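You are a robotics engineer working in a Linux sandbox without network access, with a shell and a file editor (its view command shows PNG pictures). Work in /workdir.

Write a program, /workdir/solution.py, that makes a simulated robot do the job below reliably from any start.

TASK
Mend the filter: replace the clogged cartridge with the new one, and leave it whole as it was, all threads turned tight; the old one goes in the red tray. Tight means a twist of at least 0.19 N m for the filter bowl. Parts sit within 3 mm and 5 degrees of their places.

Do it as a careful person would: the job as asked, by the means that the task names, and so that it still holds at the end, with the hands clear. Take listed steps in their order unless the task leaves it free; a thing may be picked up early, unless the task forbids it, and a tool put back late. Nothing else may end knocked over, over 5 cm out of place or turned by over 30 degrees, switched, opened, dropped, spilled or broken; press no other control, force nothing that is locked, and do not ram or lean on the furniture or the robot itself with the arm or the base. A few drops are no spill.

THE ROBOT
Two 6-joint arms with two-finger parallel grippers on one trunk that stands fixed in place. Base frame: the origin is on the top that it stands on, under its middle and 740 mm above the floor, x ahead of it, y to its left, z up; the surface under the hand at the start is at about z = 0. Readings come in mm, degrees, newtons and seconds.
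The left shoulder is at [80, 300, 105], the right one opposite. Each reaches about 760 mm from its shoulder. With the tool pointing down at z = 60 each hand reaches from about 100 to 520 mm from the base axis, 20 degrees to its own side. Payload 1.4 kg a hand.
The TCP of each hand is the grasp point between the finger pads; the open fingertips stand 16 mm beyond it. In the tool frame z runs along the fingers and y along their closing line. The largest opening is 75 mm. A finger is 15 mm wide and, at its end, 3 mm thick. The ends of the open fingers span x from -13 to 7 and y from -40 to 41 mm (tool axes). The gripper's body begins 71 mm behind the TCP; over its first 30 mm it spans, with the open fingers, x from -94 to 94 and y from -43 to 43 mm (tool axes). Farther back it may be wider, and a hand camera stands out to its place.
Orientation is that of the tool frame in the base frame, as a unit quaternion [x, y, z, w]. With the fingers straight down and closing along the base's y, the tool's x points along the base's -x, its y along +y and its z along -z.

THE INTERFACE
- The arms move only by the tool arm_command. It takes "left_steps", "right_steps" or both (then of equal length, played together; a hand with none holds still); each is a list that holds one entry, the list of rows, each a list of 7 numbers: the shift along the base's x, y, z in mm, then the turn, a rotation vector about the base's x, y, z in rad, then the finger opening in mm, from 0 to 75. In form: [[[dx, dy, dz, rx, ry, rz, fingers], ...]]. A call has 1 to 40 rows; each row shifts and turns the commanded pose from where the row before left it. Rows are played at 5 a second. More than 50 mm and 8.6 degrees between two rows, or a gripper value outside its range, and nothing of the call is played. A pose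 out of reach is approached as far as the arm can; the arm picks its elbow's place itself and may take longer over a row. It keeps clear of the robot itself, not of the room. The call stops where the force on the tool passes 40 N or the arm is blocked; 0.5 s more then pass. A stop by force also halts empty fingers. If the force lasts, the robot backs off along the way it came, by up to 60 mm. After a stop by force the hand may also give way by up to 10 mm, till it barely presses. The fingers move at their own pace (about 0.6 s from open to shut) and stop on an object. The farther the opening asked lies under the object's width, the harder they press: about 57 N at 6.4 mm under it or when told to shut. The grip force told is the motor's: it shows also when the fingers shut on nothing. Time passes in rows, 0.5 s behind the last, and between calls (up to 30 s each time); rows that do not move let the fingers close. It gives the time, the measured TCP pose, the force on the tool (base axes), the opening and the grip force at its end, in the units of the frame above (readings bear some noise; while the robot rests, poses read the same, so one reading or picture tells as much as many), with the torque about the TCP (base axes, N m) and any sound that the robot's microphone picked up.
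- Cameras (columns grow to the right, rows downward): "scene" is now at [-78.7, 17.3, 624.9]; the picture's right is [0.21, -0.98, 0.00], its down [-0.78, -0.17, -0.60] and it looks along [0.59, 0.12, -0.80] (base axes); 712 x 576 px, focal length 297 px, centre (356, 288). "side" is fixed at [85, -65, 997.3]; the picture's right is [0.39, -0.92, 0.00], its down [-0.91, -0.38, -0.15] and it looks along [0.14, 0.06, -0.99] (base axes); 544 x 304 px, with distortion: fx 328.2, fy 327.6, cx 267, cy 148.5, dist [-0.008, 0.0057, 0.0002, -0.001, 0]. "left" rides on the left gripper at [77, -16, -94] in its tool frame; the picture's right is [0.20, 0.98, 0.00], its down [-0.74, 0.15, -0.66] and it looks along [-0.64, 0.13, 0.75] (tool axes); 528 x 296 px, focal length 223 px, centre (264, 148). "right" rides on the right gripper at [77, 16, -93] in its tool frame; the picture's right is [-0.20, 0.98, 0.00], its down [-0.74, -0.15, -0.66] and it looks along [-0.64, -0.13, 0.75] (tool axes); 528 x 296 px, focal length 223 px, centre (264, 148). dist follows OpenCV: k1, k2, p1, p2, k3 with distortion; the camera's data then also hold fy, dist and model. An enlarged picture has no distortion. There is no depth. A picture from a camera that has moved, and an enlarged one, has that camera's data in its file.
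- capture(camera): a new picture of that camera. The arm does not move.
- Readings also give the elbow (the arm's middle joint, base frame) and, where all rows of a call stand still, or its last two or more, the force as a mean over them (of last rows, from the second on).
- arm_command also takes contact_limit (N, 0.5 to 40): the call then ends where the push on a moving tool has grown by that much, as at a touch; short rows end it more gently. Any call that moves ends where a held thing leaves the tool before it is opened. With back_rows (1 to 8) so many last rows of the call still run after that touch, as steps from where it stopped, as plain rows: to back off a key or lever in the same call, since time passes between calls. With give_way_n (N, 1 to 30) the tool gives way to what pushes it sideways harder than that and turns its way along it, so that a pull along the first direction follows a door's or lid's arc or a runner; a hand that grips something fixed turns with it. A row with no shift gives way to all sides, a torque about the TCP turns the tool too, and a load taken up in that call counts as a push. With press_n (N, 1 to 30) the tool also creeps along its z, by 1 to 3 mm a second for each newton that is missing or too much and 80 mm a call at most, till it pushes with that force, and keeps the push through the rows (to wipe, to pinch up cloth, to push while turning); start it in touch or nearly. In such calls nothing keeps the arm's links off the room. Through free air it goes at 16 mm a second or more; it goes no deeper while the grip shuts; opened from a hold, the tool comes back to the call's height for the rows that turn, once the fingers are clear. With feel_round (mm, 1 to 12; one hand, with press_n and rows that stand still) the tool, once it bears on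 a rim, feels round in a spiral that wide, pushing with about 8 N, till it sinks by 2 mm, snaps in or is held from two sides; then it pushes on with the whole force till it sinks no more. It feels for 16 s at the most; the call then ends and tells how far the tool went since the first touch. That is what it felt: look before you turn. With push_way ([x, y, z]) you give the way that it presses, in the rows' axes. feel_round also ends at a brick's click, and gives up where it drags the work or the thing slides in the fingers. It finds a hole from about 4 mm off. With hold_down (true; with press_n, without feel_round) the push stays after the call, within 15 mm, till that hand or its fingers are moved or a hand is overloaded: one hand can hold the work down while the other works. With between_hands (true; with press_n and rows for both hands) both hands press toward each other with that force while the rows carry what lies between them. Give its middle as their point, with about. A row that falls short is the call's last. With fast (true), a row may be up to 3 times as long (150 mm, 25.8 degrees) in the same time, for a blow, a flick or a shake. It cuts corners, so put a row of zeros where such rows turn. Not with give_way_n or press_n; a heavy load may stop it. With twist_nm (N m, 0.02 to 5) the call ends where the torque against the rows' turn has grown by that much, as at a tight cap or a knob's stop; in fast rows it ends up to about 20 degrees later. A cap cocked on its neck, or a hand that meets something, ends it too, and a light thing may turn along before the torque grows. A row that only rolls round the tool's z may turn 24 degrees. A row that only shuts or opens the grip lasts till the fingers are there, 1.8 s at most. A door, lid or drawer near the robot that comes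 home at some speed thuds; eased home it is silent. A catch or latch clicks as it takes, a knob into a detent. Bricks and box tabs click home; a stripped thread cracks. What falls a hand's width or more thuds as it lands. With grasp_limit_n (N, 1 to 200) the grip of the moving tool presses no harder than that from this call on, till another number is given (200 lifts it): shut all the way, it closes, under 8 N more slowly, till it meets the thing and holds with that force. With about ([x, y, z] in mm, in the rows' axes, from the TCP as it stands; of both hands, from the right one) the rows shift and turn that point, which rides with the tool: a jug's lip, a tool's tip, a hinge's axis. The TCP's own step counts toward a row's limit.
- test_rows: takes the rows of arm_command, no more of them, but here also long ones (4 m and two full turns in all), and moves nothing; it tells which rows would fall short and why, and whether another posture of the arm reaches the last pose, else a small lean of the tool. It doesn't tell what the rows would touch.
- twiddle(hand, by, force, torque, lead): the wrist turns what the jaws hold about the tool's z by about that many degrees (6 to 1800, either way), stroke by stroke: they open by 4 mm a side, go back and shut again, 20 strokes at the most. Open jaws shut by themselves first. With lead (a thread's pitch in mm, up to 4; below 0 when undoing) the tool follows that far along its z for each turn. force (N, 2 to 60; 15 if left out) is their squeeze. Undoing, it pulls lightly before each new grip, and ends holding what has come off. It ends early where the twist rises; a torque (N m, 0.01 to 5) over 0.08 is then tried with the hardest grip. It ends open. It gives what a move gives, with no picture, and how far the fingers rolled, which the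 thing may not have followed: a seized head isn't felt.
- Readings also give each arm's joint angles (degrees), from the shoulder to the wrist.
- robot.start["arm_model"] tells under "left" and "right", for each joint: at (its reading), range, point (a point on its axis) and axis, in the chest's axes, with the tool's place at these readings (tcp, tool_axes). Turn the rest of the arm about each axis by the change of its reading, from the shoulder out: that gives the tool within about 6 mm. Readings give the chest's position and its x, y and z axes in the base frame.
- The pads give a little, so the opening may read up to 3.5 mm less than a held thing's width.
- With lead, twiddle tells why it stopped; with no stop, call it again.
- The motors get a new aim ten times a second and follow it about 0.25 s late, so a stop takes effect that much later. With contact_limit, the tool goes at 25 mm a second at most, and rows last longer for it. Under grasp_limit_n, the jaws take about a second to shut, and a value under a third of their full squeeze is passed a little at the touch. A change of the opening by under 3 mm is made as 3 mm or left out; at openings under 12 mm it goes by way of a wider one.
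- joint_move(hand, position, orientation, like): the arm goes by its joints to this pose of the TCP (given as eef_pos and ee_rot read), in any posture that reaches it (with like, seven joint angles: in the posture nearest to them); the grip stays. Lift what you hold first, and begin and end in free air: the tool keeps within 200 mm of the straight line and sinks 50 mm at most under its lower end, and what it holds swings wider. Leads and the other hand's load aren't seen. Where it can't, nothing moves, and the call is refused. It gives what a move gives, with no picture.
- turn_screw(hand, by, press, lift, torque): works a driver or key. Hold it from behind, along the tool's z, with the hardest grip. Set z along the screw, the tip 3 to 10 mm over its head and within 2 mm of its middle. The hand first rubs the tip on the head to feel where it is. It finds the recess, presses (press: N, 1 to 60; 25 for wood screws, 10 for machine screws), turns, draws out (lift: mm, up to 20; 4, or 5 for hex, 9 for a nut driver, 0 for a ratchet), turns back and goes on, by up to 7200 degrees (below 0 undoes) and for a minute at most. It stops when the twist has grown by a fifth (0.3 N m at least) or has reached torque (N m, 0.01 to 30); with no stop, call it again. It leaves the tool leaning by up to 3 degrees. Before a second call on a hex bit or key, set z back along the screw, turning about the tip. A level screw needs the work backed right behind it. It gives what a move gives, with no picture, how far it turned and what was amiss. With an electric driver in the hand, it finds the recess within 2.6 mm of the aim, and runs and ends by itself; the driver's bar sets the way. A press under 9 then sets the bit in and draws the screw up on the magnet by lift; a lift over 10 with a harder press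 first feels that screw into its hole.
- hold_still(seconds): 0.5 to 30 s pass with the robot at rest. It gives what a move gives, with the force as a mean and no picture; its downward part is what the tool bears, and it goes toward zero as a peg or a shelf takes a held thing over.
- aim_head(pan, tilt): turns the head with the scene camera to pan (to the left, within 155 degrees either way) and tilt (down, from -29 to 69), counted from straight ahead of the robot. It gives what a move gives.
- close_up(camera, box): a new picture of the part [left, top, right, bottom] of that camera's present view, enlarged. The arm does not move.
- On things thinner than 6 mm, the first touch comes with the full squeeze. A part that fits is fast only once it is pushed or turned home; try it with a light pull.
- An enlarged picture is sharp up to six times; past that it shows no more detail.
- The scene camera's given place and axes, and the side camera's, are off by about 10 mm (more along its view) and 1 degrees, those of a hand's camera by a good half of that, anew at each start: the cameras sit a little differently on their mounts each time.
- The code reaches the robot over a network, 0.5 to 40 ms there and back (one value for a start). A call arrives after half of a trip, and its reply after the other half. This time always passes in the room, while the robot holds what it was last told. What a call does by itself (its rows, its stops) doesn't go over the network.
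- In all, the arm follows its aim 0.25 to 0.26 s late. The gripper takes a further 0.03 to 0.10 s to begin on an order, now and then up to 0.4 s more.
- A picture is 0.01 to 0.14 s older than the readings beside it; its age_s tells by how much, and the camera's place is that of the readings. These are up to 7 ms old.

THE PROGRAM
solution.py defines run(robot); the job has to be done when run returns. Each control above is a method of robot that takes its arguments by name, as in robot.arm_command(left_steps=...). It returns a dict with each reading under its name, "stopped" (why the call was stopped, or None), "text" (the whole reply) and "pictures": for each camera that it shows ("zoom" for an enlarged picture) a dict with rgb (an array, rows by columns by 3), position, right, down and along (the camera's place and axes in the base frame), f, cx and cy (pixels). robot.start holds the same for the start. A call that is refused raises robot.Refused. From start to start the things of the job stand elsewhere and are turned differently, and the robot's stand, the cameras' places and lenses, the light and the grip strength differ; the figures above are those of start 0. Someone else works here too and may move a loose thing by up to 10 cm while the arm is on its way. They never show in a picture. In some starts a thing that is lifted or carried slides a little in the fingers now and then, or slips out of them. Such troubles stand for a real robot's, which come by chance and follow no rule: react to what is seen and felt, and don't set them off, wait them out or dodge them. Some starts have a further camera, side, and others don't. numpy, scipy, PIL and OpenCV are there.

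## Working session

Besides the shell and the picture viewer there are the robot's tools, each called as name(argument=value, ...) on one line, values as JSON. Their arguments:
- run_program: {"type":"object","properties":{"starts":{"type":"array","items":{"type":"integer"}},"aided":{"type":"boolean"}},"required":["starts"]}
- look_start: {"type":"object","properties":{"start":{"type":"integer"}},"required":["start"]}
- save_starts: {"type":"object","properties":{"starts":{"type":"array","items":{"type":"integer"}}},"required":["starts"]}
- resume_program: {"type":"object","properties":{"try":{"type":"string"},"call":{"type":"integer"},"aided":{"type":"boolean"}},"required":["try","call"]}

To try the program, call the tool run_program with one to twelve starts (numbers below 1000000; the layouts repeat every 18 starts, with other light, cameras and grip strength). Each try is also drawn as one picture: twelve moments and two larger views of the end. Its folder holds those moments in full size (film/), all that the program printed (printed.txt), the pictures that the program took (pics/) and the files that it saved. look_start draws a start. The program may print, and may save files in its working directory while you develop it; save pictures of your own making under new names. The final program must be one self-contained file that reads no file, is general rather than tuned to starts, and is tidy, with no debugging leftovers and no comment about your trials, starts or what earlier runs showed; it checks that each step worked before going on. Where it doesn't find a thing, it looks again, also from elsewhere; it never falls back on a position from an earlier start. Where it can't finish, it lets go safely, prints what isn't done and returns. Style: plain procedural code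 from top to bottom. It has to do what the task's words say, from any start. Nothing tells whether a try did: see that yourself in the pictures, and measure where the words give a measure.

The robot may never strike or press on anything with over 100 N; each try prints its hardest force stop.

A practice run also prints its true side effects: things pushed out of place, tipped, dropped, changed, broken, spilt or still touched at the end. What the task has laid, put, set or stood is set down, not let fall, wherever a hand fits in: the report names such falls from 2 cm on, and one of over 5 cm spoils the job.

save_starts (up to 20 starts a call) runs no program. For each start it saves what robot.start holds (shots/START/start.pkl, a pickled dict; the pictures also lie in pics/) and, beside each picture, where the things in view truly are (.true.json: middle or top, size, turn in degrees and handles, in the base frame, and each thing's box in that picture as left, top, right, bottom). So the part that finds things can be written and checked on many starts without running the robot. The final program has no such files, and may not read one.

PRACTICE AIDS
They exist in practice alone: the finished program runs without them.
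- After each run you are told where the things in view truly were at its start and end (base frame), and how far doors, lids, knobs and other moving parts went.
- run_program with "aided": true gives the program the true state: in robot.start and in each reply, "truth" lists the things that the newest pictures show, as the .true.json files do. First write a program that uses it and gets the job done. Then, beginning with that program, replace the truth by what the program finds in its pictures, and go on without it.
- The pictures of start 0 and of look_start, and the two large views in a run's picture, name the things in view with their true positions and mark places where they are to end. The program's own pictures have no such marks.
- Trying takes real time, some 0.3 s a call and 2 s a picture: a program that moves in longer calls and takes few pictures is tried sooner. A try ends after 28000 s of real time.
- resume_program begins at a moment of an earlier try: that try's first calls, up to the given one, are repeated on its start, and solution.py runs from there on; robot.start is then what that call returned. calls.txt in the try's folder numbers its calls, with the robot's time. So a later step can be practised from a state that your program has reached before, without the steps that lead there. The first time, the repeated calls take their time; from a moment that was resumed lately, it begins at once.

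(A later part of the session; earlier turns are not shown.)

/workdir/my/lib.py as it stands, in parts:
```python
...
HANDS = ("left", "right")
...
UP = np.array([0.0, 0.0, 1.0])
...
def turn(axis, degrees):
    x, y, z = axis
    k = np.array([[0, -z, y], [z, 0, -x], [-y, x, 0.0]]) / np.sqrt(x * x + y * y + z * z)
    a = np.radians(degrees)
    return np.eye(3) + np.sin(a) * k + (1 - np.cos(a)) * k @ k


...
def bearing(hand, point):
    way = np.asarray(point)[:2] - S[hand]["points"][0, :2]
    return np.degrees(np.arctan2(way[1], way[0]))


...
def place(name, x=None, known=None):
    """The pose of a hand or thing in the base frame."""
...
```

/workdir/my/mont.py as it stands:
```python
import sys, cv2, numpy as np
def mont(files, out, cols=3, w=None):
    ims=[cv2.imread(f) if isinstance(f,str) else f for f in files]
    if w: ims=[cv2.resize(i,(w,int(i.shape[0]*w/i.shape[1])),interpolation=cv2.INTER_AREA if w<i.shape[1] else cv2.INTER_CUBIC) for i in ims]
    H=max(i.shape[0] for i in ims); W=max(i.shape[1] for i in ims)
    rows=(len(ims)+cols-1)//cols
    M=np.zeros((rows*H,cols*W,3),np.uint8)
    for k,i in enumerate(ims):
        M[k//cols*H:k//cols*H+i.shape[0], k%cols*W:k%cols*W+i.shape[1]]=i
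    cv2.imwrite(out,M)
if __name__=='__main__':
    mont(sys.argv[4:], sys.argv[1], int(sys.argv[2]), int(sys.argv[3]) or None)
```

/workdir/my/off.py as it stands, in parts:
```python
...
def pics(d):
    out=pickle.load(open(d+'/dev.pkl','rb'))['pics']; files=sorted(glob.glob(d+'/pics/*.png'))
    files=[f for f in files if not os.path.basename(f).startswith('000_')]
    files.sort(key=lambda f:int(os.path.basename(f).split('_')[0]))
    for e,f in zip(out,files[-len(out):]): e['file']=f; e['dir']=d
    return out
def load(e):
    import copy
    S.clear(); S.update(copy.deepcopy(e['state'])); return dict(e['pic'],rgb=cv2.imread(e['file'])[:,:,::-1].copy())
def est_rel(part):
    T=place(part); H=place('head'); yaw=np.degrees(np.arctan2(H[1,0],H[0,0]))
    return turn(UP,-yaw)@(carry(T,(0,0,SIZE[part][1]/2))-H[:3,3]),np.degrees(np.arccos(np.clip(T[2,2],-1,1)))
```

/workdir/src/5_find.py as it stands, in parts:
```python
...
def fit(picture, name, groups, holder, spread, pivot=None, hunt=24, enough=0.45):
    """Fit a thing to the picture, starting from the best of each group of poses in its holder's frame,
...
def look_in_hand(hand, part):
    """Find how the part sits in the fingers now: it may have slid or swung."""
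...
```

```bash
cd /workdir/my; cat > t53.py <<'E'
from off import *
TR={'bowl':'filter bowl','cap':'centring cap','new':'new cartridge'}
np.set_printoptions(precision=1,suppress=True)
A={k:[] for k in TR}
for d in sorted(glob.glob('/workdir/runs/03[23]*')+glob.glob('/workdir/runs/019*')):
    P=pics(d); res={k:[] for k in TR}; k0=pickle.load(open(d+'/dev.pkl','rb'))
    for i,e in enumerate(P[:-1]):
        if e['stack'][-2:]!=['fit_part','look_in_hand'] or P[i-1]['stack'][-2:]!=['fit_part','look']: continue
        st=e['state']; part=[p for p in TR if st[p]['holder'] in HANDS]
        if not part: continue
        part=part[0]; p=load(e); hand=st[part]['holder']; fit.__globals__['take_picture']=lambda *a:p
        if TR[part] not in e['truth'] or 'filter head' not in e['truth']: continue
        look_in_hand(hand,part)
        T=e['truth']; t=np.array(T[TR[part]]['centre'])-np.array(T['filter head']['centre'])*(1,1,0)
        err=est_rel(part)[0]-t; b=bearing(hand,place('head')[:3,3])
        res[part].append(np.r_[turn(UP,-b)@err,est_rel(part)[1],T[TR[part]]['tilt']])
    print(d[14:],*[f"| {k} n{len(v)} {np.mean(v,0) if v else ''}" for k,v in res.items()])
    for k,v in res.items():
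        if v: A[k].append(np.mean(v,0))
for k,v in A.items(): print(k,np.mean(v,0),np.std(v,0))
E
python3 t53.py
```

```text
019_start0 | bowl n6 [-2.2 -1.8  0.8  0.9  1.8] | cap n3 [-1.  -1.1 -0.8  2.3  4.3] | new n1 [-1.6 -0.4  0.2  0.6  1. ]
019_start1 | bowl n0  | cap n1 [-1.6 -0.5 -0.3  2.3  1. ] | new n2 [-1.8 -0.4  0.1  0.5  1. ]
019_start10 | bowl n0  | cap n9 [-0.7 -1.3  0.4  1.6  2.7] | new n4 [-1.8 -0.8  0.4  0.3  1. ]
019_start11 | bowl n0  | cap n0  | new n0 
019_start13 | bowl n0  | cap n0  | new n0 
019_start2 | bowl n0  | cap n0  | new n0 
019_start4 | bowl n0  | cap n0  | new n0 
019_start5 | bowl n0  | cap n5 [-0.2 -0.5  0.1  2.4  3.4] | new n1 [-0.6 -0.3  1.3  0.8  1. ]
019_start6 | bowl n0  | cap n0  | new n0 
019_start7 | bowl n0  | cap n0  | new n0 
019_start8 | bowl n0  | cap n0  | new n0 
019_start9 | bowl n0  | cap n0  | new n0 
032_start13 | bowl n1 [-0.6 -1.7 -1.5  0.2  1. ] | cap n2 [-0.3 -1.  -0.2  5.2  5. ] | new n2 [-1.3 -0.4  0.5  0.8  1. ]
032_start2 | bowl n1 [-0.3 -1.1 -1.2  0.2  1. ] | cap n1 [ 0.  -0.5 -1.3  0.7  0. ] | new n1 [-1.3 -0.9  0.3  0.5  1. ]
032_start5 | bowl n1 [-0.4 -1.1  0.2  1.1  1. ] | cap n1 [-0.1 -1.6 -0.9  0.7  1. ] | new n1 [-1.4 -1.1  1.3  0.6  1. ]
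032_start7 | bowl n1 [ 0.5 -0.9 -1.2  0.7  1. ] | cap n2 [-0.2 -0.8 -0.6  1.3  1.5] | new n1 [-0.9  0.4  0.1  0.3  0. ]
032_start8 | bowl n1 [-0.2 -1.3 -1.6  0.6  2. ] | cap n1 [ 0.7 -1.3 -2.6  3.6  5. ] | new n1 [-1.9 -0.4  0.3  1.2  1. ]
032_start9 | bowl n1 [-0.5 -1.4 -1.6  0.7  2. ] | cap n1 [ 0.8 -0.7 -2.   2.6  2. ] | new n1 [-1.3 -0.2  0.1  2.   1. ]
033_start108 | bowl n0  | cap n0  | new n0 
033_start109 | bowl n0  | cap n0  | new n0 
033_start111 | bowl n1 [-1.3 -0.1 -1.   0.3  2. ] | cap n1 [ 0.3 -0.3 -1.7  0.4  2. ] | new n2 [-2.2 -0.1 -0.5  0.7  0.5]
033_start112 | bowl n1 [-2.1  1.3  1.1  0.6  1. ] | cap n1 [ 0.1 -0.7 -1.   1.   2. ] | new n1 [-1.8  0.2  1.   0.2  1. ]
033_start114 | bowl n4 [-0.  -0.8 -0.   1.5  3.2] | cap n5 [-1.2 -0.7 -0.1  0.9  1.4] | new n1 [-1.3 -0.6 -0.5  0.5  1. ]
033_start118 | bowl n1 [-0.9 -1.2 -0.5  0.8  1. ] | cap n1 [-0.4 -0.4  0.2  0.2  1. ] | new n1 [-1.6  0.   1.2  0.6  1. ]
033_start119 | bowl n0  | cap n0  | new n0 
033_start120 | bowl n2 [ 0.7 -1.1 -1.3  2.4  1.5] | cap n5 [-1.5 -0.8  0.4  1.9  1.6] | new n1 [-2.  -1.3 -0.6  0.6  1. ]
033_start122 | bowl n2 [-2.6  1.   0.5  0.7  1. ] | cap n1 [ 0.1 -0.4 -0.3  3.8  2. ] | new n1 [-1.9  0.5  0.1  0.5  0. ]
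033_start123 | bowl n1 [ 0.8 -1.3  0.4  1.3  1. ] | cap n2 [-0.6 -0.8  0.7  1.9  1. ] | new n5 [-0.8 -0.5  0.6  0.6  0.8]
033_start124 | bowl n0  | cap n9 [ 0.2 -0.9 -0.1  0.7  1.2] | new n1 [-1.5 -1.4  1.5  0.2  0. ]
033_start125 | bowl n1 [ 0.4 -0.7 -0.4  0.2  1. ] | cap n1 [ 1.3 -1.  -1.1  2.2  3. ] | new n1 [-1.5 -0.4  0.9  0.4  0. ]
bowl [-0.6 -0.8 -0.5  0.8  1.4] [1.  0.9 0.9 0.6 0.6]
cap [-0.2 -0.8 -0.6  1.9  2.2] [0.7 0.3 0.8 1.3 1.4]
new [-1.5 -0.4  0.4  0.6  0.8] [0.4 0.5 0.6 0.4 0.4]
```

```bash
cd /workdir; wc -l src/*; cat src/1_geometry.py src/2_shapes.py src/3_fit.py
```

```text
  250 src/1_geometry.py
   66 src/2_shapes.py
  168 src/3_fit.py
  195 src/4_motion.py
  195 src/5_find.py
  616 src/6_job.py
 1490 total
"""Replace the cartridge of the filter.

All lengths are mm and all angles degrees. A pose is a 4 x 4 matrix. The origin of a round part is
the middle of its foot, with z along its axis. One Kalman filter holds the errors of the arms, the
cameras and the things; it is fed by fitting the outlines of known shapes to the pictures.
"""
import itertools

import cv2
import numpy as np
from scipy.spatial.transform import Rotation

HANDS = ("left", "right")
PARTS = ("bowl", "cap", "old", "new")
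THINGS = ("scene", "left camera", "right camera", "board", "head", "tray") + PARTS
SLOT = {name: np.arange(6) + 6 * i for i, name in enumerate(THINGS)}
SLOT.update({hand: np.arange(15) + 15 * i + 6 * len(THINGS) for i, hand in enumerate(HANDS)})

NAMES = {"bowl": "bowl", "cap": "cap", "old": "old cartridge", "new": "new cartridge", "tray": "tray"}
SIZE = {"bowl": (28, 81), "cap": (20, 16), "old": (16, 70), "new": (16, 70)}  # radius, height
SEAT = {"bowl": 57, "cap": 118, "old": 56, "new": 56}  # the height of a part's foot in the filter
THREAD_START = 66  # that of the bowl where it lies loose on its thread
BOARD_TOP, PLATE, TRAY_FLOOR = 12, 9, 4  # thicknesses
PINCH = 9  # how far beyond the TCP the fingers take a part's axis
PEGS = ((-47, -170), (81, -255))
ATTEMPTS = 14
UP = np.array([0.0, 0.0, 1.0])

JOINTS = [0, 1, 3, 4, 5, 6]  # the readings list one more, which is fixed
MIDDLE = np.array([0, 10, 85, 70, 90, 0])
STIFFNESS = np.radians([80, 80, 80, 10, 10, 10])  # N m a degree
ARM_ERRORS = np.r_[5, 5, 4, 1.5, 1.2, 1.2, 2.5, 2.5, 2.5, 1.2, 1.5, 1, 0.8, 0.6, 0.4]  # shift, joint offsets, gains

S = {}  # the robot, its last reply and all that is known so far


class Trouble(Exception):
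    """A step did not work."""


# ---------------------------------------------------------------- poses

def turn(axis, degrees):
    x, y, z = axis
    k = np.array([[0, -z, y], [z, 0, -x], [-y, x, 0.0]]) / np.sqrt(x * x + y * y + z * z)
    a = np.radians(degrees)
    return np.eye(3) + np.sin(a) * k + (1 - np.cos(a)) * k @ k


def turn_by(vector):
    size = np.linalg.norm(vector)
    return turn(vector, size) if size > 1e-9 else np.eye(3)


def turn_between(new, old):
    return np.degrees(Rotation.from_matrix(new[:3, :3] @ old[:3, :3].T).as_rotvec())


def aligning(way, goal):
    """The least turn that takes one direction to another."""
    axis = np.cross(way, goal)
    return turn(axis + 1e-12, np.degrees(np.arctan2(np.linalg.norm(axis), way @ goal)))


def frame(origin=(0, 0, 0), axes=np.eye(3)):
    pose = np.eye(4)
    pose[:3, :3], pose[:3, 3] = axes, origin
    return pose


def inverse(pose):
    return frame(-pose[:3, :3].T @ pose[:3, 3], pose[:3, :3].T)


def carry(pose, points):
    return np.asarray(points, float) @ pose[:3, :3].T + pose[:3, 3]


def above(pose, height):
    return frame((0, 0, height)) @ pose


def tool_axes(heading, lean=0.0):
    """The fingers point down and, by the lean, toward the heading; they close across it."""
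    return turn(UP, heading) @ turn((0, 1, 0), -lean) @ np.diag([-1.0, 1.0, -1.0])


def flipped(part):
    return frame((0, 0, SIZE[part][1]), turn((1, 0, 0), 180))


def camera_pose(picture):
    axes = np.column_stack([picture[k] for k in ("right", "down", "along")])
    return frame(picture["position"], Rotation.from_matrix(axes).as_matrix())


def read_pose(hand):
    reply = S["reply"]
    return frame(reply[hand + "_eef_pos"], Rotation.from_quat(reply[hand + "_ee_rot"]).as_matrix())


# ---------------------------------------------------------------- the arms' joints

def forward(hand, joints):
    """The tool's pose, and a point on each joint's axis and its direction."""
    arm = S[hand]
    pose, points, axes = np.eye(4), [], []
    for point, axis, angle in zip(arm["points"], arm["axes"], joints - arm["at"]):
        points.append(carry(pose, point))
        axes.append(pose[:3, :3] @ axis)
        rotation = turn(axis, angle)
        pose = pose @ frame(point - rotation @ point, rotation)
    return pose @ arm["tool"], np.array(points), np.array(axes)


def solve(hand, pose, joints):
    for _ in range(30):
        now, points, axes = forward(hand, joints)
        miss = np.r_[pose[:3, 3] - now[:3, 3], 200 * np.radians(turn_between(pose, now))]
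        if np.abs(miss).max() < 0.01:
            return joints
        slope = np.vstack([np.cross(axes, now[:3, 3] - points).T, 200 * axes.T])
        step = np.degrees(np.linalg.solve(slope.T @ slope + 4 * np.eye(6), slope.T @ miss))
        joints = joints + step / max(1, np.abs(step).max() / 25)
    return np.full(6, np.nan)


def bearing(hand, point):
    way = np.asarray(point)[:2] - S[hand]["points"][0, :2]
    return np.degrees(np.arctan2(way[1], way[0]))


def joints_for(hand, pose, near=None):
    """What the motors read when the tool truly is at this pose."""
    shift, offset, gain = np.split(S["x"][SLOT[hand]], [3, 9])
    if near is None:
        near = MIDDLE + np.eye(6)[0] * bearing(hand, pose[:3, 3]) * S[hand]["axes"][0, 2]
    return MIDDLE + (solve(hand, frame(-shift) @ pose, near) - offset - MIDDLE) / (1 + gain / 60)


def margin(hand, joints):
    """How far the joints stay from their limits."""
    low, high = S[hand]["range"].T
    return np.nan_to_num(np.min(np.minimum(joints - low, high - joints)), nan=-99)


def leeway(hand, joints):
    """The same, but no more than a degree for each 4 mm between the gripper and the arm's own base and upper arm."""
    if margin(hand, joints) < 0:
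        return margin(hand, joints)
    pose, points, _ = forward(hand, joints)
    foot = points[0] * (1, 1, 0)
    body = np.vstack([np.linspace(points[1], points[2], 25), np.linspace(foot - (0, 112, 0), foot + (0, 112, 0), 20)])
    balls = carry(pose, [(82, -18 * np.sign(foot[1]), -118), (-54, 0, -49)])
    gap = (np.linalg.norm(body[:, None] - balls, axis=2) - (63, 124)).min()
    return min(margin(hand, joints), (gap - S["caution"]) / 4)


def true_pose(hand, joints, x=None):
    shift, offset, gain = np.split((S["x"] if x is None else x)[SLOT[hand]], [3, 9])
    return frame(shift) @ forward(hand, joints + offset + gain * (joints - MIDDLE) / 60)[0]


# ---------------------------------------------------------------- where things are

def place(name, x=None, known=None):
    """The pose of a hand or thing in the base frame."""
    x = S["x"] if x is None else x
    known = {} if known is None else known
    if name is None:
        return np.eye(4)
    if name in HANDS and name not in known:
        known[name] = true_pose(name, S[name]["joints"], x)
    if name not in known:
        pose, error = S[name]["pose"], x[SLOT[name]]
        local = frame(pose[:3, 3] + error[:3], turn_by(error[3:]) @ pose[:3, :3])
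        known[name] = place(S[name]["holder"], x, known) @ local
    return known[name]


def holders(name):
    """The thing, what it rides on, and so on down to a hand or the bench."""
    if name is None:
        return []
    return [name] + ([] if name in HANDS else holders(S[name]["holder"]))


def riders(name):
    """The thing and what is fixed to it."""
    if name == "board":
        return ["head", "board"]
    return [name] + [part for part in PARTS if part in S and S[part]["holder"] == name]


def other(hand):
    return HANDS[1 - HANDS.index(hand)]


def doubt(name, spread, pivot=None):
    """Widen an estimate. A thing turns about its origin or about a pivot in its holder's frame."""
    root = np.diag(np.asarray(spread, float))
    if pivot is not None:
        root[:3, 3:] = np.cross(np.radians(root[3:, 3:]), S[name]["pose"][:3, 3] - pivot).T
    S["P"][np.ix_(SLOT[name], SLOT[name])] += root @ root.T


def assume(name, pose, holder, spread, pivot=None):
    """Start the estimate of a thing anew, at this pose in its holder's frame."""
    S[name] = dict(pose=pose, holder=holder)
    S["x"][SLOT[name]] = S["P"][SLOT[name]] = S["P"][:, SLOT[name]] = 0
    doubt(name, spread, pivot)


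def take_reply(reply):
    S["reply"] = reply
    for hand in HANDS:
        rough = np.array(reply[hand + "_joint angles"])[JOINTS]
        fine = solve(hand, read_pose(hand), rough)
        S[hand]["joints"] = rough if np.isnan(fine).any() else fine


def forget():
    """Drop all that has been seen: only the robot's own figures and their errors are left."""
    for name in THINGS:
        S.pop(name, None)
    size = sum(map(len, SLOT.values()))
    S.update(x=np.zeros(size), P=np.zeros((size, size)), thread="started")
    for hand in HANDS:
        doubt(hand, ARM_ERRORS)
        assume(hand + " camera", S[hand]["mount"], hand, [6, 5, 6, 0.5, 0.5, 0.5])
    assume("scene", camera_pose(S["views"]["scene"]), None, [8, 8, 12, 1, 1, 1])


def begin(robot):
    start = robot.start
    S.clear()
    S.update(robot=robot, reply=start, views=dict(start["pictures"]), trunk=start["chest position"][:2], caution=0)
    chest = frame(start["chest position"], np.array(start["chest axes"]).T)
    for hand in HANDS:
        model = start["arm_model"][hand]
        axes = np.array(model["axis"])[JOINTS] @ chest[:3, :3].T
        tool = frame(model["tcp"], Rotation.from_matrix(np.array(model["tool_axes"]).T).as_matrix())
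        S[hand] = dict(at=np.array(model["at"])[JOINTS], range=np.array(model["range"])[JOINTS],
                       points=carry(chest, np.array(model["point"])[JOINTS]), tool=chest @ tool,
                       axes=axes / np.linalg.norm(axes, axis=1, keepdims=True),
                       mount=inverse(read_pose(hand)) @ camera_pose(start["pictures"][hand]),
                       aim=read_pose(hand), lead=np.zeros(6), opening=75)
    take_reply(start)
    for hand in HANDS:
        S[hand]["goal"] = S[hand]["seen at"] = S[hand]["joints"]


# ---------------------------------------------------------------- shapes

def lathe(*profile):
    angles = np.linspace(0, 2 * np.pi, 40, endpoint=False)
    return np.array([(radius * np.cos(a), radius * np.sin(a), z) for radius, z in profile for a in angles])


def box(xs, ys, zs):
    return np.array(list(itertools.product(xs, ys, zs)), float)


def solid(points, cue=None, layer=0, front=None):
    """A convex piece. The cue is what sets it off in a picture; a higher layer hides a lower one.
    A piece with a front is seen from that side alone."""
    return dict(points=np.asarray(points, float), cue=cue, layer=layer, front=front)


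def cartridge(cue):
    pieces = [solid(lathe((15.6, 4), (15.6, 66)), cue, 5)]
    for end, way in ((0, -1), (70, 1)):
        pieces += [solid(lathe((16, end), (16, end - 4 * way)), cue, 5),
                   solid(lathe((16, end)), "any", 5.2, way * UP), solid(lathe((5.6, end)), "any", 5.4, way * UP)]
    return pieces


def build_shapes():
    board = [solid(np.vstack([box((-130, 130), range(-300, 301, 50), (0, BOARD_TOP)),
                              box(range(-130, 131, 52), (-300, 300), (0, BOARD_TOP))]), "warm")]
    head = [solid(np.vstack([box((-50, 50), (-80, 80), (12, 20)), box((-49, 49), (-79, 79), (21,))]), "cool", 1),
            solid(lathe((34, 21), (34, 53), (33.2, 54.8), (31.3, 55.6)), "cool", 2),
            solid(lathe((26.2, 55.6)), "warm", 3), solid(lathe((23, 57), (23, 72)), None, 4)]
    for side in (-1, 1):
        for profile, cue, layer in ((((12.6, 25), (12.6, 47)), "cool", 2), (((14, 47), (14, 57)), None, 3),
                                    (((9.5, 57), (9.5, 66.5)), "warm", 2)):
            head.append(solid(lathe(*profile)[:, [0, 2, 1]] * (1, side, 1) + (0, 0, 37), cue, layer))
        for block in (box((50, 61), (56, 75), (12, 24)), box((26, 44), (80, 91), (12, 24))):
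            head += [solid(block * (end, side, 1), None, 2) for end in (-1, 1)]
    tray = [solid(np.vstack([lathe((7, 0), (9, 30)) + corner for corner in box((-55, 55), (-55, 55), (0,))]), "red", 2)]
    rib = box((26.2, 28.4), (-1.05, 1.05), (17.7, 74.9))
    bowl = [solid(lathe((27, 0), (27, 77.6), (24, 80.6)), "cool", 5)]
    bowl += [solid(rib @ turn(UP, a).T, "bright", 7, turn(UP, a)[:, 0]) for a in range(0, 360, 45)]
    cap = [solid(lathe((20, 0), (20, 15), (19, 16)), "orange", 6)]
    return dict(board=board, head=head, tray=tray, bowl=bowl, cap=cap, old=cartridge("brown"), new=cartridge("white"))


SHAPES = build_shapes()


def solids(name):
    if name not in HANDS:
        return SHAPES[name]
    tip = [(6.1, 0, 16), (-4.5, 0, 16), (6.1, 2.5, 16), (-4.5, 2.5, 16)]
    middle = [(6.4, 0.9, -10.8), (6.4, 7.2, -10.8), (-16.7, 0, 2.3)]
    base = [(6.3, 2.9, -43), (6.3, 20.8, -43), (-57.8, 2.8, -43)]
    root = base + [(7, 25, -55), (7, 22, -75), (-70, 22, -75), (-70, 3, -75), (20, 3, -75)]
    pieces = [solid(box((-70, 18), (-60, 60), (-85, -71)), None, 9)]
    for side in (-1, 1):
        for points, cue, layer in ((tip + middle, "dark", 8), (middle + base, "dark", 8), (root, None, 9)):
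            pieces.append(solid((np.array(points) + (0, width(name) / 2, 0)) * (1, side, 1), cue, layer))
    return pieces


def width(hand):
    return S["reply"][hand + "_grip_width"]


# ---------------------------------------------------------------- fitting outlines to pictures

def project(picture, points):
    return points[..., :2] / np.maximum(points[..., 2:], 1) * picture["f"] + (picture["cx"] - 0.5, picture["cy"] - 0.5)


def cue_image(picture, cue, blur):
    store = picture.setdefault("cues", {})
    if (cue, blur) not in store:
        red, green, blue = cv2.split(cv2.GaussianBlur(picture["rgb"].astype(np.float32), (0, 0), blur))
        total = red + green + blue + 30
        warmth, redness, light = (red - blue) / total, (red - green) / total, np.log(total)
        store[cue, blur] = {"warm": warmth, "cool": -warmth, "red": redness,
                            "blue": (blue - np.maximum(red, green)) / total,
                            "orange": np.minimum(redness, 1.5 * (green - blue) / total) + 0.3 * warmth,
                            "brown": np.minimum(warmth, 0.15) - np.maximum(redness - 0.22, 0) - 0.1 * light,
                            "bright": 0.15 * light - 0.3 * np.maximum(warmth, 0),
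                            "any": 0.15 * light - 0.3 * warmth,
                            "dark": -0.15 * light - 0.5 * np.abs(warmth),
                            "white": 0.2 * light - 0.5 * np.abs(warmth)}[cue]
    return store[cue, blur]


def sample(image, pixels):
    flat = pixels.astype(np.float32).reshape(len(pixels), -1, 2)
    values = cv2.remap(image, flat, None, cv2.INTER_LINEAR, borderMode=cv2.BORDER_REPLICATE)
    return values.reshape(pixels.shape[:-1] + image.shape[2:])


def in_view(picture, names, x=None):
    """The poses of these things in the frame of the picture's camera."""
    known = {}
    view = inverse(place(picture["camera"], x, known))
    return np.array([view @ place(name, x, known) for name in names])


def outline(picture, names, gap, x=None):
    """Points along the unhidden outlines of these things, or None if there are hardly any."""
    shown = list(names) + [name for name in tuple(SHAPES) + HANDS if name in S and name not in names]
    size = np.array(picture["rgb"].shape[1::-1])
    hulls = []
    for owner, (name, pose) in enumerate(zip(shown, in_view(picture, shown, x))):
        for piece in solids(name):
            points = carry(pose, piece["points"])
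            points = points[points[:, 2] > 15]
            if len(points) >= 3 and (piece["front"] is None or pose[:3, :3] @ piece["front"] @ points[0] < 0):
                points = points[cv2.convexHull(project(picture, points).astype(np.float32), returnPoints=False)[:, 0]]
                pixels = project(picture, points)
                sides = np.roll(pixels, -1, axis=0) - pixels
                lengths = np.linalg.norm(sides, axis=1) + 1e-9
                hulls.append((owner, piece, points, pixels, lengths, sides[:, ::-1] * (1, -1) / lengths[:, None]))
    found = []
    for owner, piece, points, _, lengths, normals in hulls:
        if owner >= len(names) or piece["cue"] is None:
            continue
        ends = np.cumsum(lengths)
        along = np.arange(2.0, min(ends[-1], 1e5), 4.0)
        k = np.searchsorted(ends, along)
        a, b, share = points[k], points[(k + 1) % len(points)], 1 - (ends[k] - along) / lengths[k]
        spots = a + (b - a) * (share * a[:, 2] / (share * a[:, 2] + (1 - share) * b[:, 2]))[:, None]
        pixels = project(picture, spots)
        keep = np.flatnonzero(((pixels > 3) & (pixels < size - 4)).all(axis=1))
        for its_owner, cover, its_points, corners, _, its_normals in hulls:
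            if cover is not piece and cover["layer"] >= piece["layer"] and len(keep):
                outside = (pixels[keep] @ its_normals.T - (corners * its_normals).sum(axis=1)).max(axis=1)
                behind = its_owner != owner and spots[keep, 2] < its_points[:, 2].min() - 8
                keep = keep[behind | (outside > (-0.3 if (its_owner, cover["layer"]) == (owner, piece["layer"]) else gap))]
        found += [(owner, piece["cue"], spots[i], pixels[i], normals[k[i]]) for i in keep]
    if len(found) >= 12:
        return dict(zip(("owner", "cue", "spot", "pixel", "normal"), map(np.array, zip(*found))))
    return None


def edge_offsets(picture, line, reach):
    """How far outside each outline point the picture's edge lies, and how clear it is."""
    steps = np.arange(-reach - 1.5, reach + 1.6, 0.5)
    pixel, normal = line["pixel"], line["normal"]
    grid = (pixel[:, None, None] + steps[:, None, None] * normal[:, None, None]
            + np.array([[-1.3], [0], [1.3]]) * (normal[:, ::-1] * (1, -1))[:, None, None])
    profile = np.zeros((len(pixel), len(steps)))
    for cue in set(line["cue"]):
        mine = line["cue"] == cue
        profile[mine] = sample(cue_image(picture, cue, 0.7), grid[mine]).mean(axis=2)
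    drop, steps = profile[:, :-4] - profile[:, 4:], steps[2:-2]
    drop = np.where(line["cue"][:, None] == "any", np.abs(drop), drop)
    peaks = (drop[:, 1:-1] >= drop[:, :-2]) & (drop[:, 1:-1] >= drop[:, 2:])
    merit = peaks * np.minimum(drop[:, 1:-1], 0.1 + 0.2 * drop[:, 1:-1]) * np.exp(-0.5 * (steps[1:-1] / reach) ** 2)
    best = merit.argmax(axis=1) + 1
    before, top, after = (drop[np.arange(len(pixel)), best + k] for k in (-1, 0, 1))
    fine = np.clip(0.25 * (after - before) / np.maximum(2 * top - before - after, 1e-6), -0.25, 0.25)
    return steps[best] + fine, np.clip((top - 0.01) / 0.03, 0, 1) * (merit.max(axis=1) > 0)


def best_shift(picture, line, reach):
    """The shift in pixels that lays the whole outline best on the picture, and its score."""
    steps = np.linspace(-reach, reach, int(min(reach, 30)) + 1)
    shifts = np.stack(np.meshgrid(steps, steps), axis=-1).reshape(-1, 2)
    score = np.zeros(len(shifts))
    for cue in set(line["cue"]):
        mine = line["cue"] == cue
        image, normal = cue_image(picture, cue, 2.0), 4 * line["normal"][mine][:, None]
        grid = line["pixel"][mine][:, None] + shifts
        drop = np.clip(sample(image, grid - normal) - sample(image, grid + normal), -0.12, 0.12)
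        score += (np.abs(drop) if cue == "any" else drop).sum(axis=0)
    best = np.argmax(score * (1 - 0.1 * (shifts ** 2).sum(axis=1) / reach ** 2))
    return shifts[best], score[best] / len(line["cue"])


def observe(picture, names, hunt=0, enough=0.5):
    """Fit these things' outlines to the picture. Gives the share of them that lies on an edge;
    if that is enough, the estimate takes the picture in."""
    prior, spread, x = S["x"], S["P"], S["x"].copy()
    free = np.unique(np.concatenate([SLOT[k] for name in (picture["camera"], *names) for k in holders(name)]))
    poses = in_view(picture, names)
    moves = np.array([(in_view(picture, names, x + 0.01 * unit) - poses) / 0.01 for unit in np.eye(len(x))[free]])
    moves = (moves @ np.linalg.inv(poses))[:, :, :3]
    compact = [name for name in names if name != "board"]
    rounds = [(reach, compact) for reach in (0, 12, 6)[:2 if compact == names else 3] if hunt]
    rounds += [(reach, names) for reach in (12, 8, 6, 4, 3, 2, 2)[compact == names:]]
    for reach, some in rounds:
        line = outline(picture, some, 2 + 0.5 * (reach or 8), x)
        if line is None:
            return 0.0
        spot, normal = line["spot"], line["normal"]
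        if reach:
            offset, trust = edge_offsets(picture, line, reach)
        else:
            offset, trust = normal @ best_shift(picture, line, hunt)[0], np.full(len(spot), 10 / len(spot))
        across = np.column_stack([normal, -(normal * spot[:, :2]).sum(axis=1) / spot[:, 2]]) * picture["f"] / spot[:, 2:]
        slope = np.zeros((len(spot), len(x)))
        slope[:, free] = np.einsum("ni,fnij,nj->nf", across, moves[:, line["owner"]], np.c_[spot, np.ones(len(spot))])
        step = np.zeros(len(x))
        for _ in range(5):
            weight = 0.3 * trust / (1 + ((offset - slope @ step) / (0.3 * (reach or 999))) ** 2)
            after = np.linalg.solve(np.eye(len(x)) + spread @ slope.T @ (weight[:, None] * slope), spread)
            step = prior + after @ slope.T @ (weight * (offset + slope @ (x - prior))) - x
        x += step
    share = np.mean((trust > 0.3) & (np.abs(offset - slope @ step) < 1.3))
    if share >= enough:
        S["x"], S["P"] = x, (after + after.T) / 2
    return share


def take_picture(camera, points=None):
    """A picture; given points in the base frame, an enlarged one that just holds them."""
    for hand in HANDS:
        moved = np.abs(S[hand]["joints"] - S[hand]["seen at"])
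        doubt(hand, np.r_[0.1, 0.1, 0.1, 0.02 + np.sqrt(0.001 * moved), np.zeros(6)])
        S[hand]["seen at"] = S[hand]["joints"]
    whole, name = S["views"][camera], camera if camera == "scene" else camera + " camera"
    if points is None:
        return dict(S["robot"].capture(camera=camera)["pictures"][camera], camera=name)
    pixels = project(whole, carry(inverse(place(name)), points))
    size = np.array(whole["rgb"].shape[1::-1])
    span = size * np.clip((np.ptp(pixels, axis=0) / size).max(), 1 / 6, 1)
    corner = np.clip((pixels.min(axis=0) + pixels.max(axis=0) - span) / 2, 0, size - span)
    part = [int(v) for v in (*corner, *(corner + span))]
    return dict(S["robot"].close_up(camera=camera, box=part)["pictures"]["zoom"], camera=name)


def on_plane(picture, pixels, height):
    """Where the rays through these pixels meet a level plane."""
    camera = place(picture["camera"])
    flat = (np.atleast_2d(pixels) - (picture["cx"] - 0.5, picture["cy"] - 0.5)) / picture["f"]
    rays = np.c_[flat, np.ones(len(flat))] @ camera[:3, :3].T
    return camera[:3, 3] + rays * (height - camera[2, 3]) / np.minimum(rays[:, 2:], -1e-3)
```

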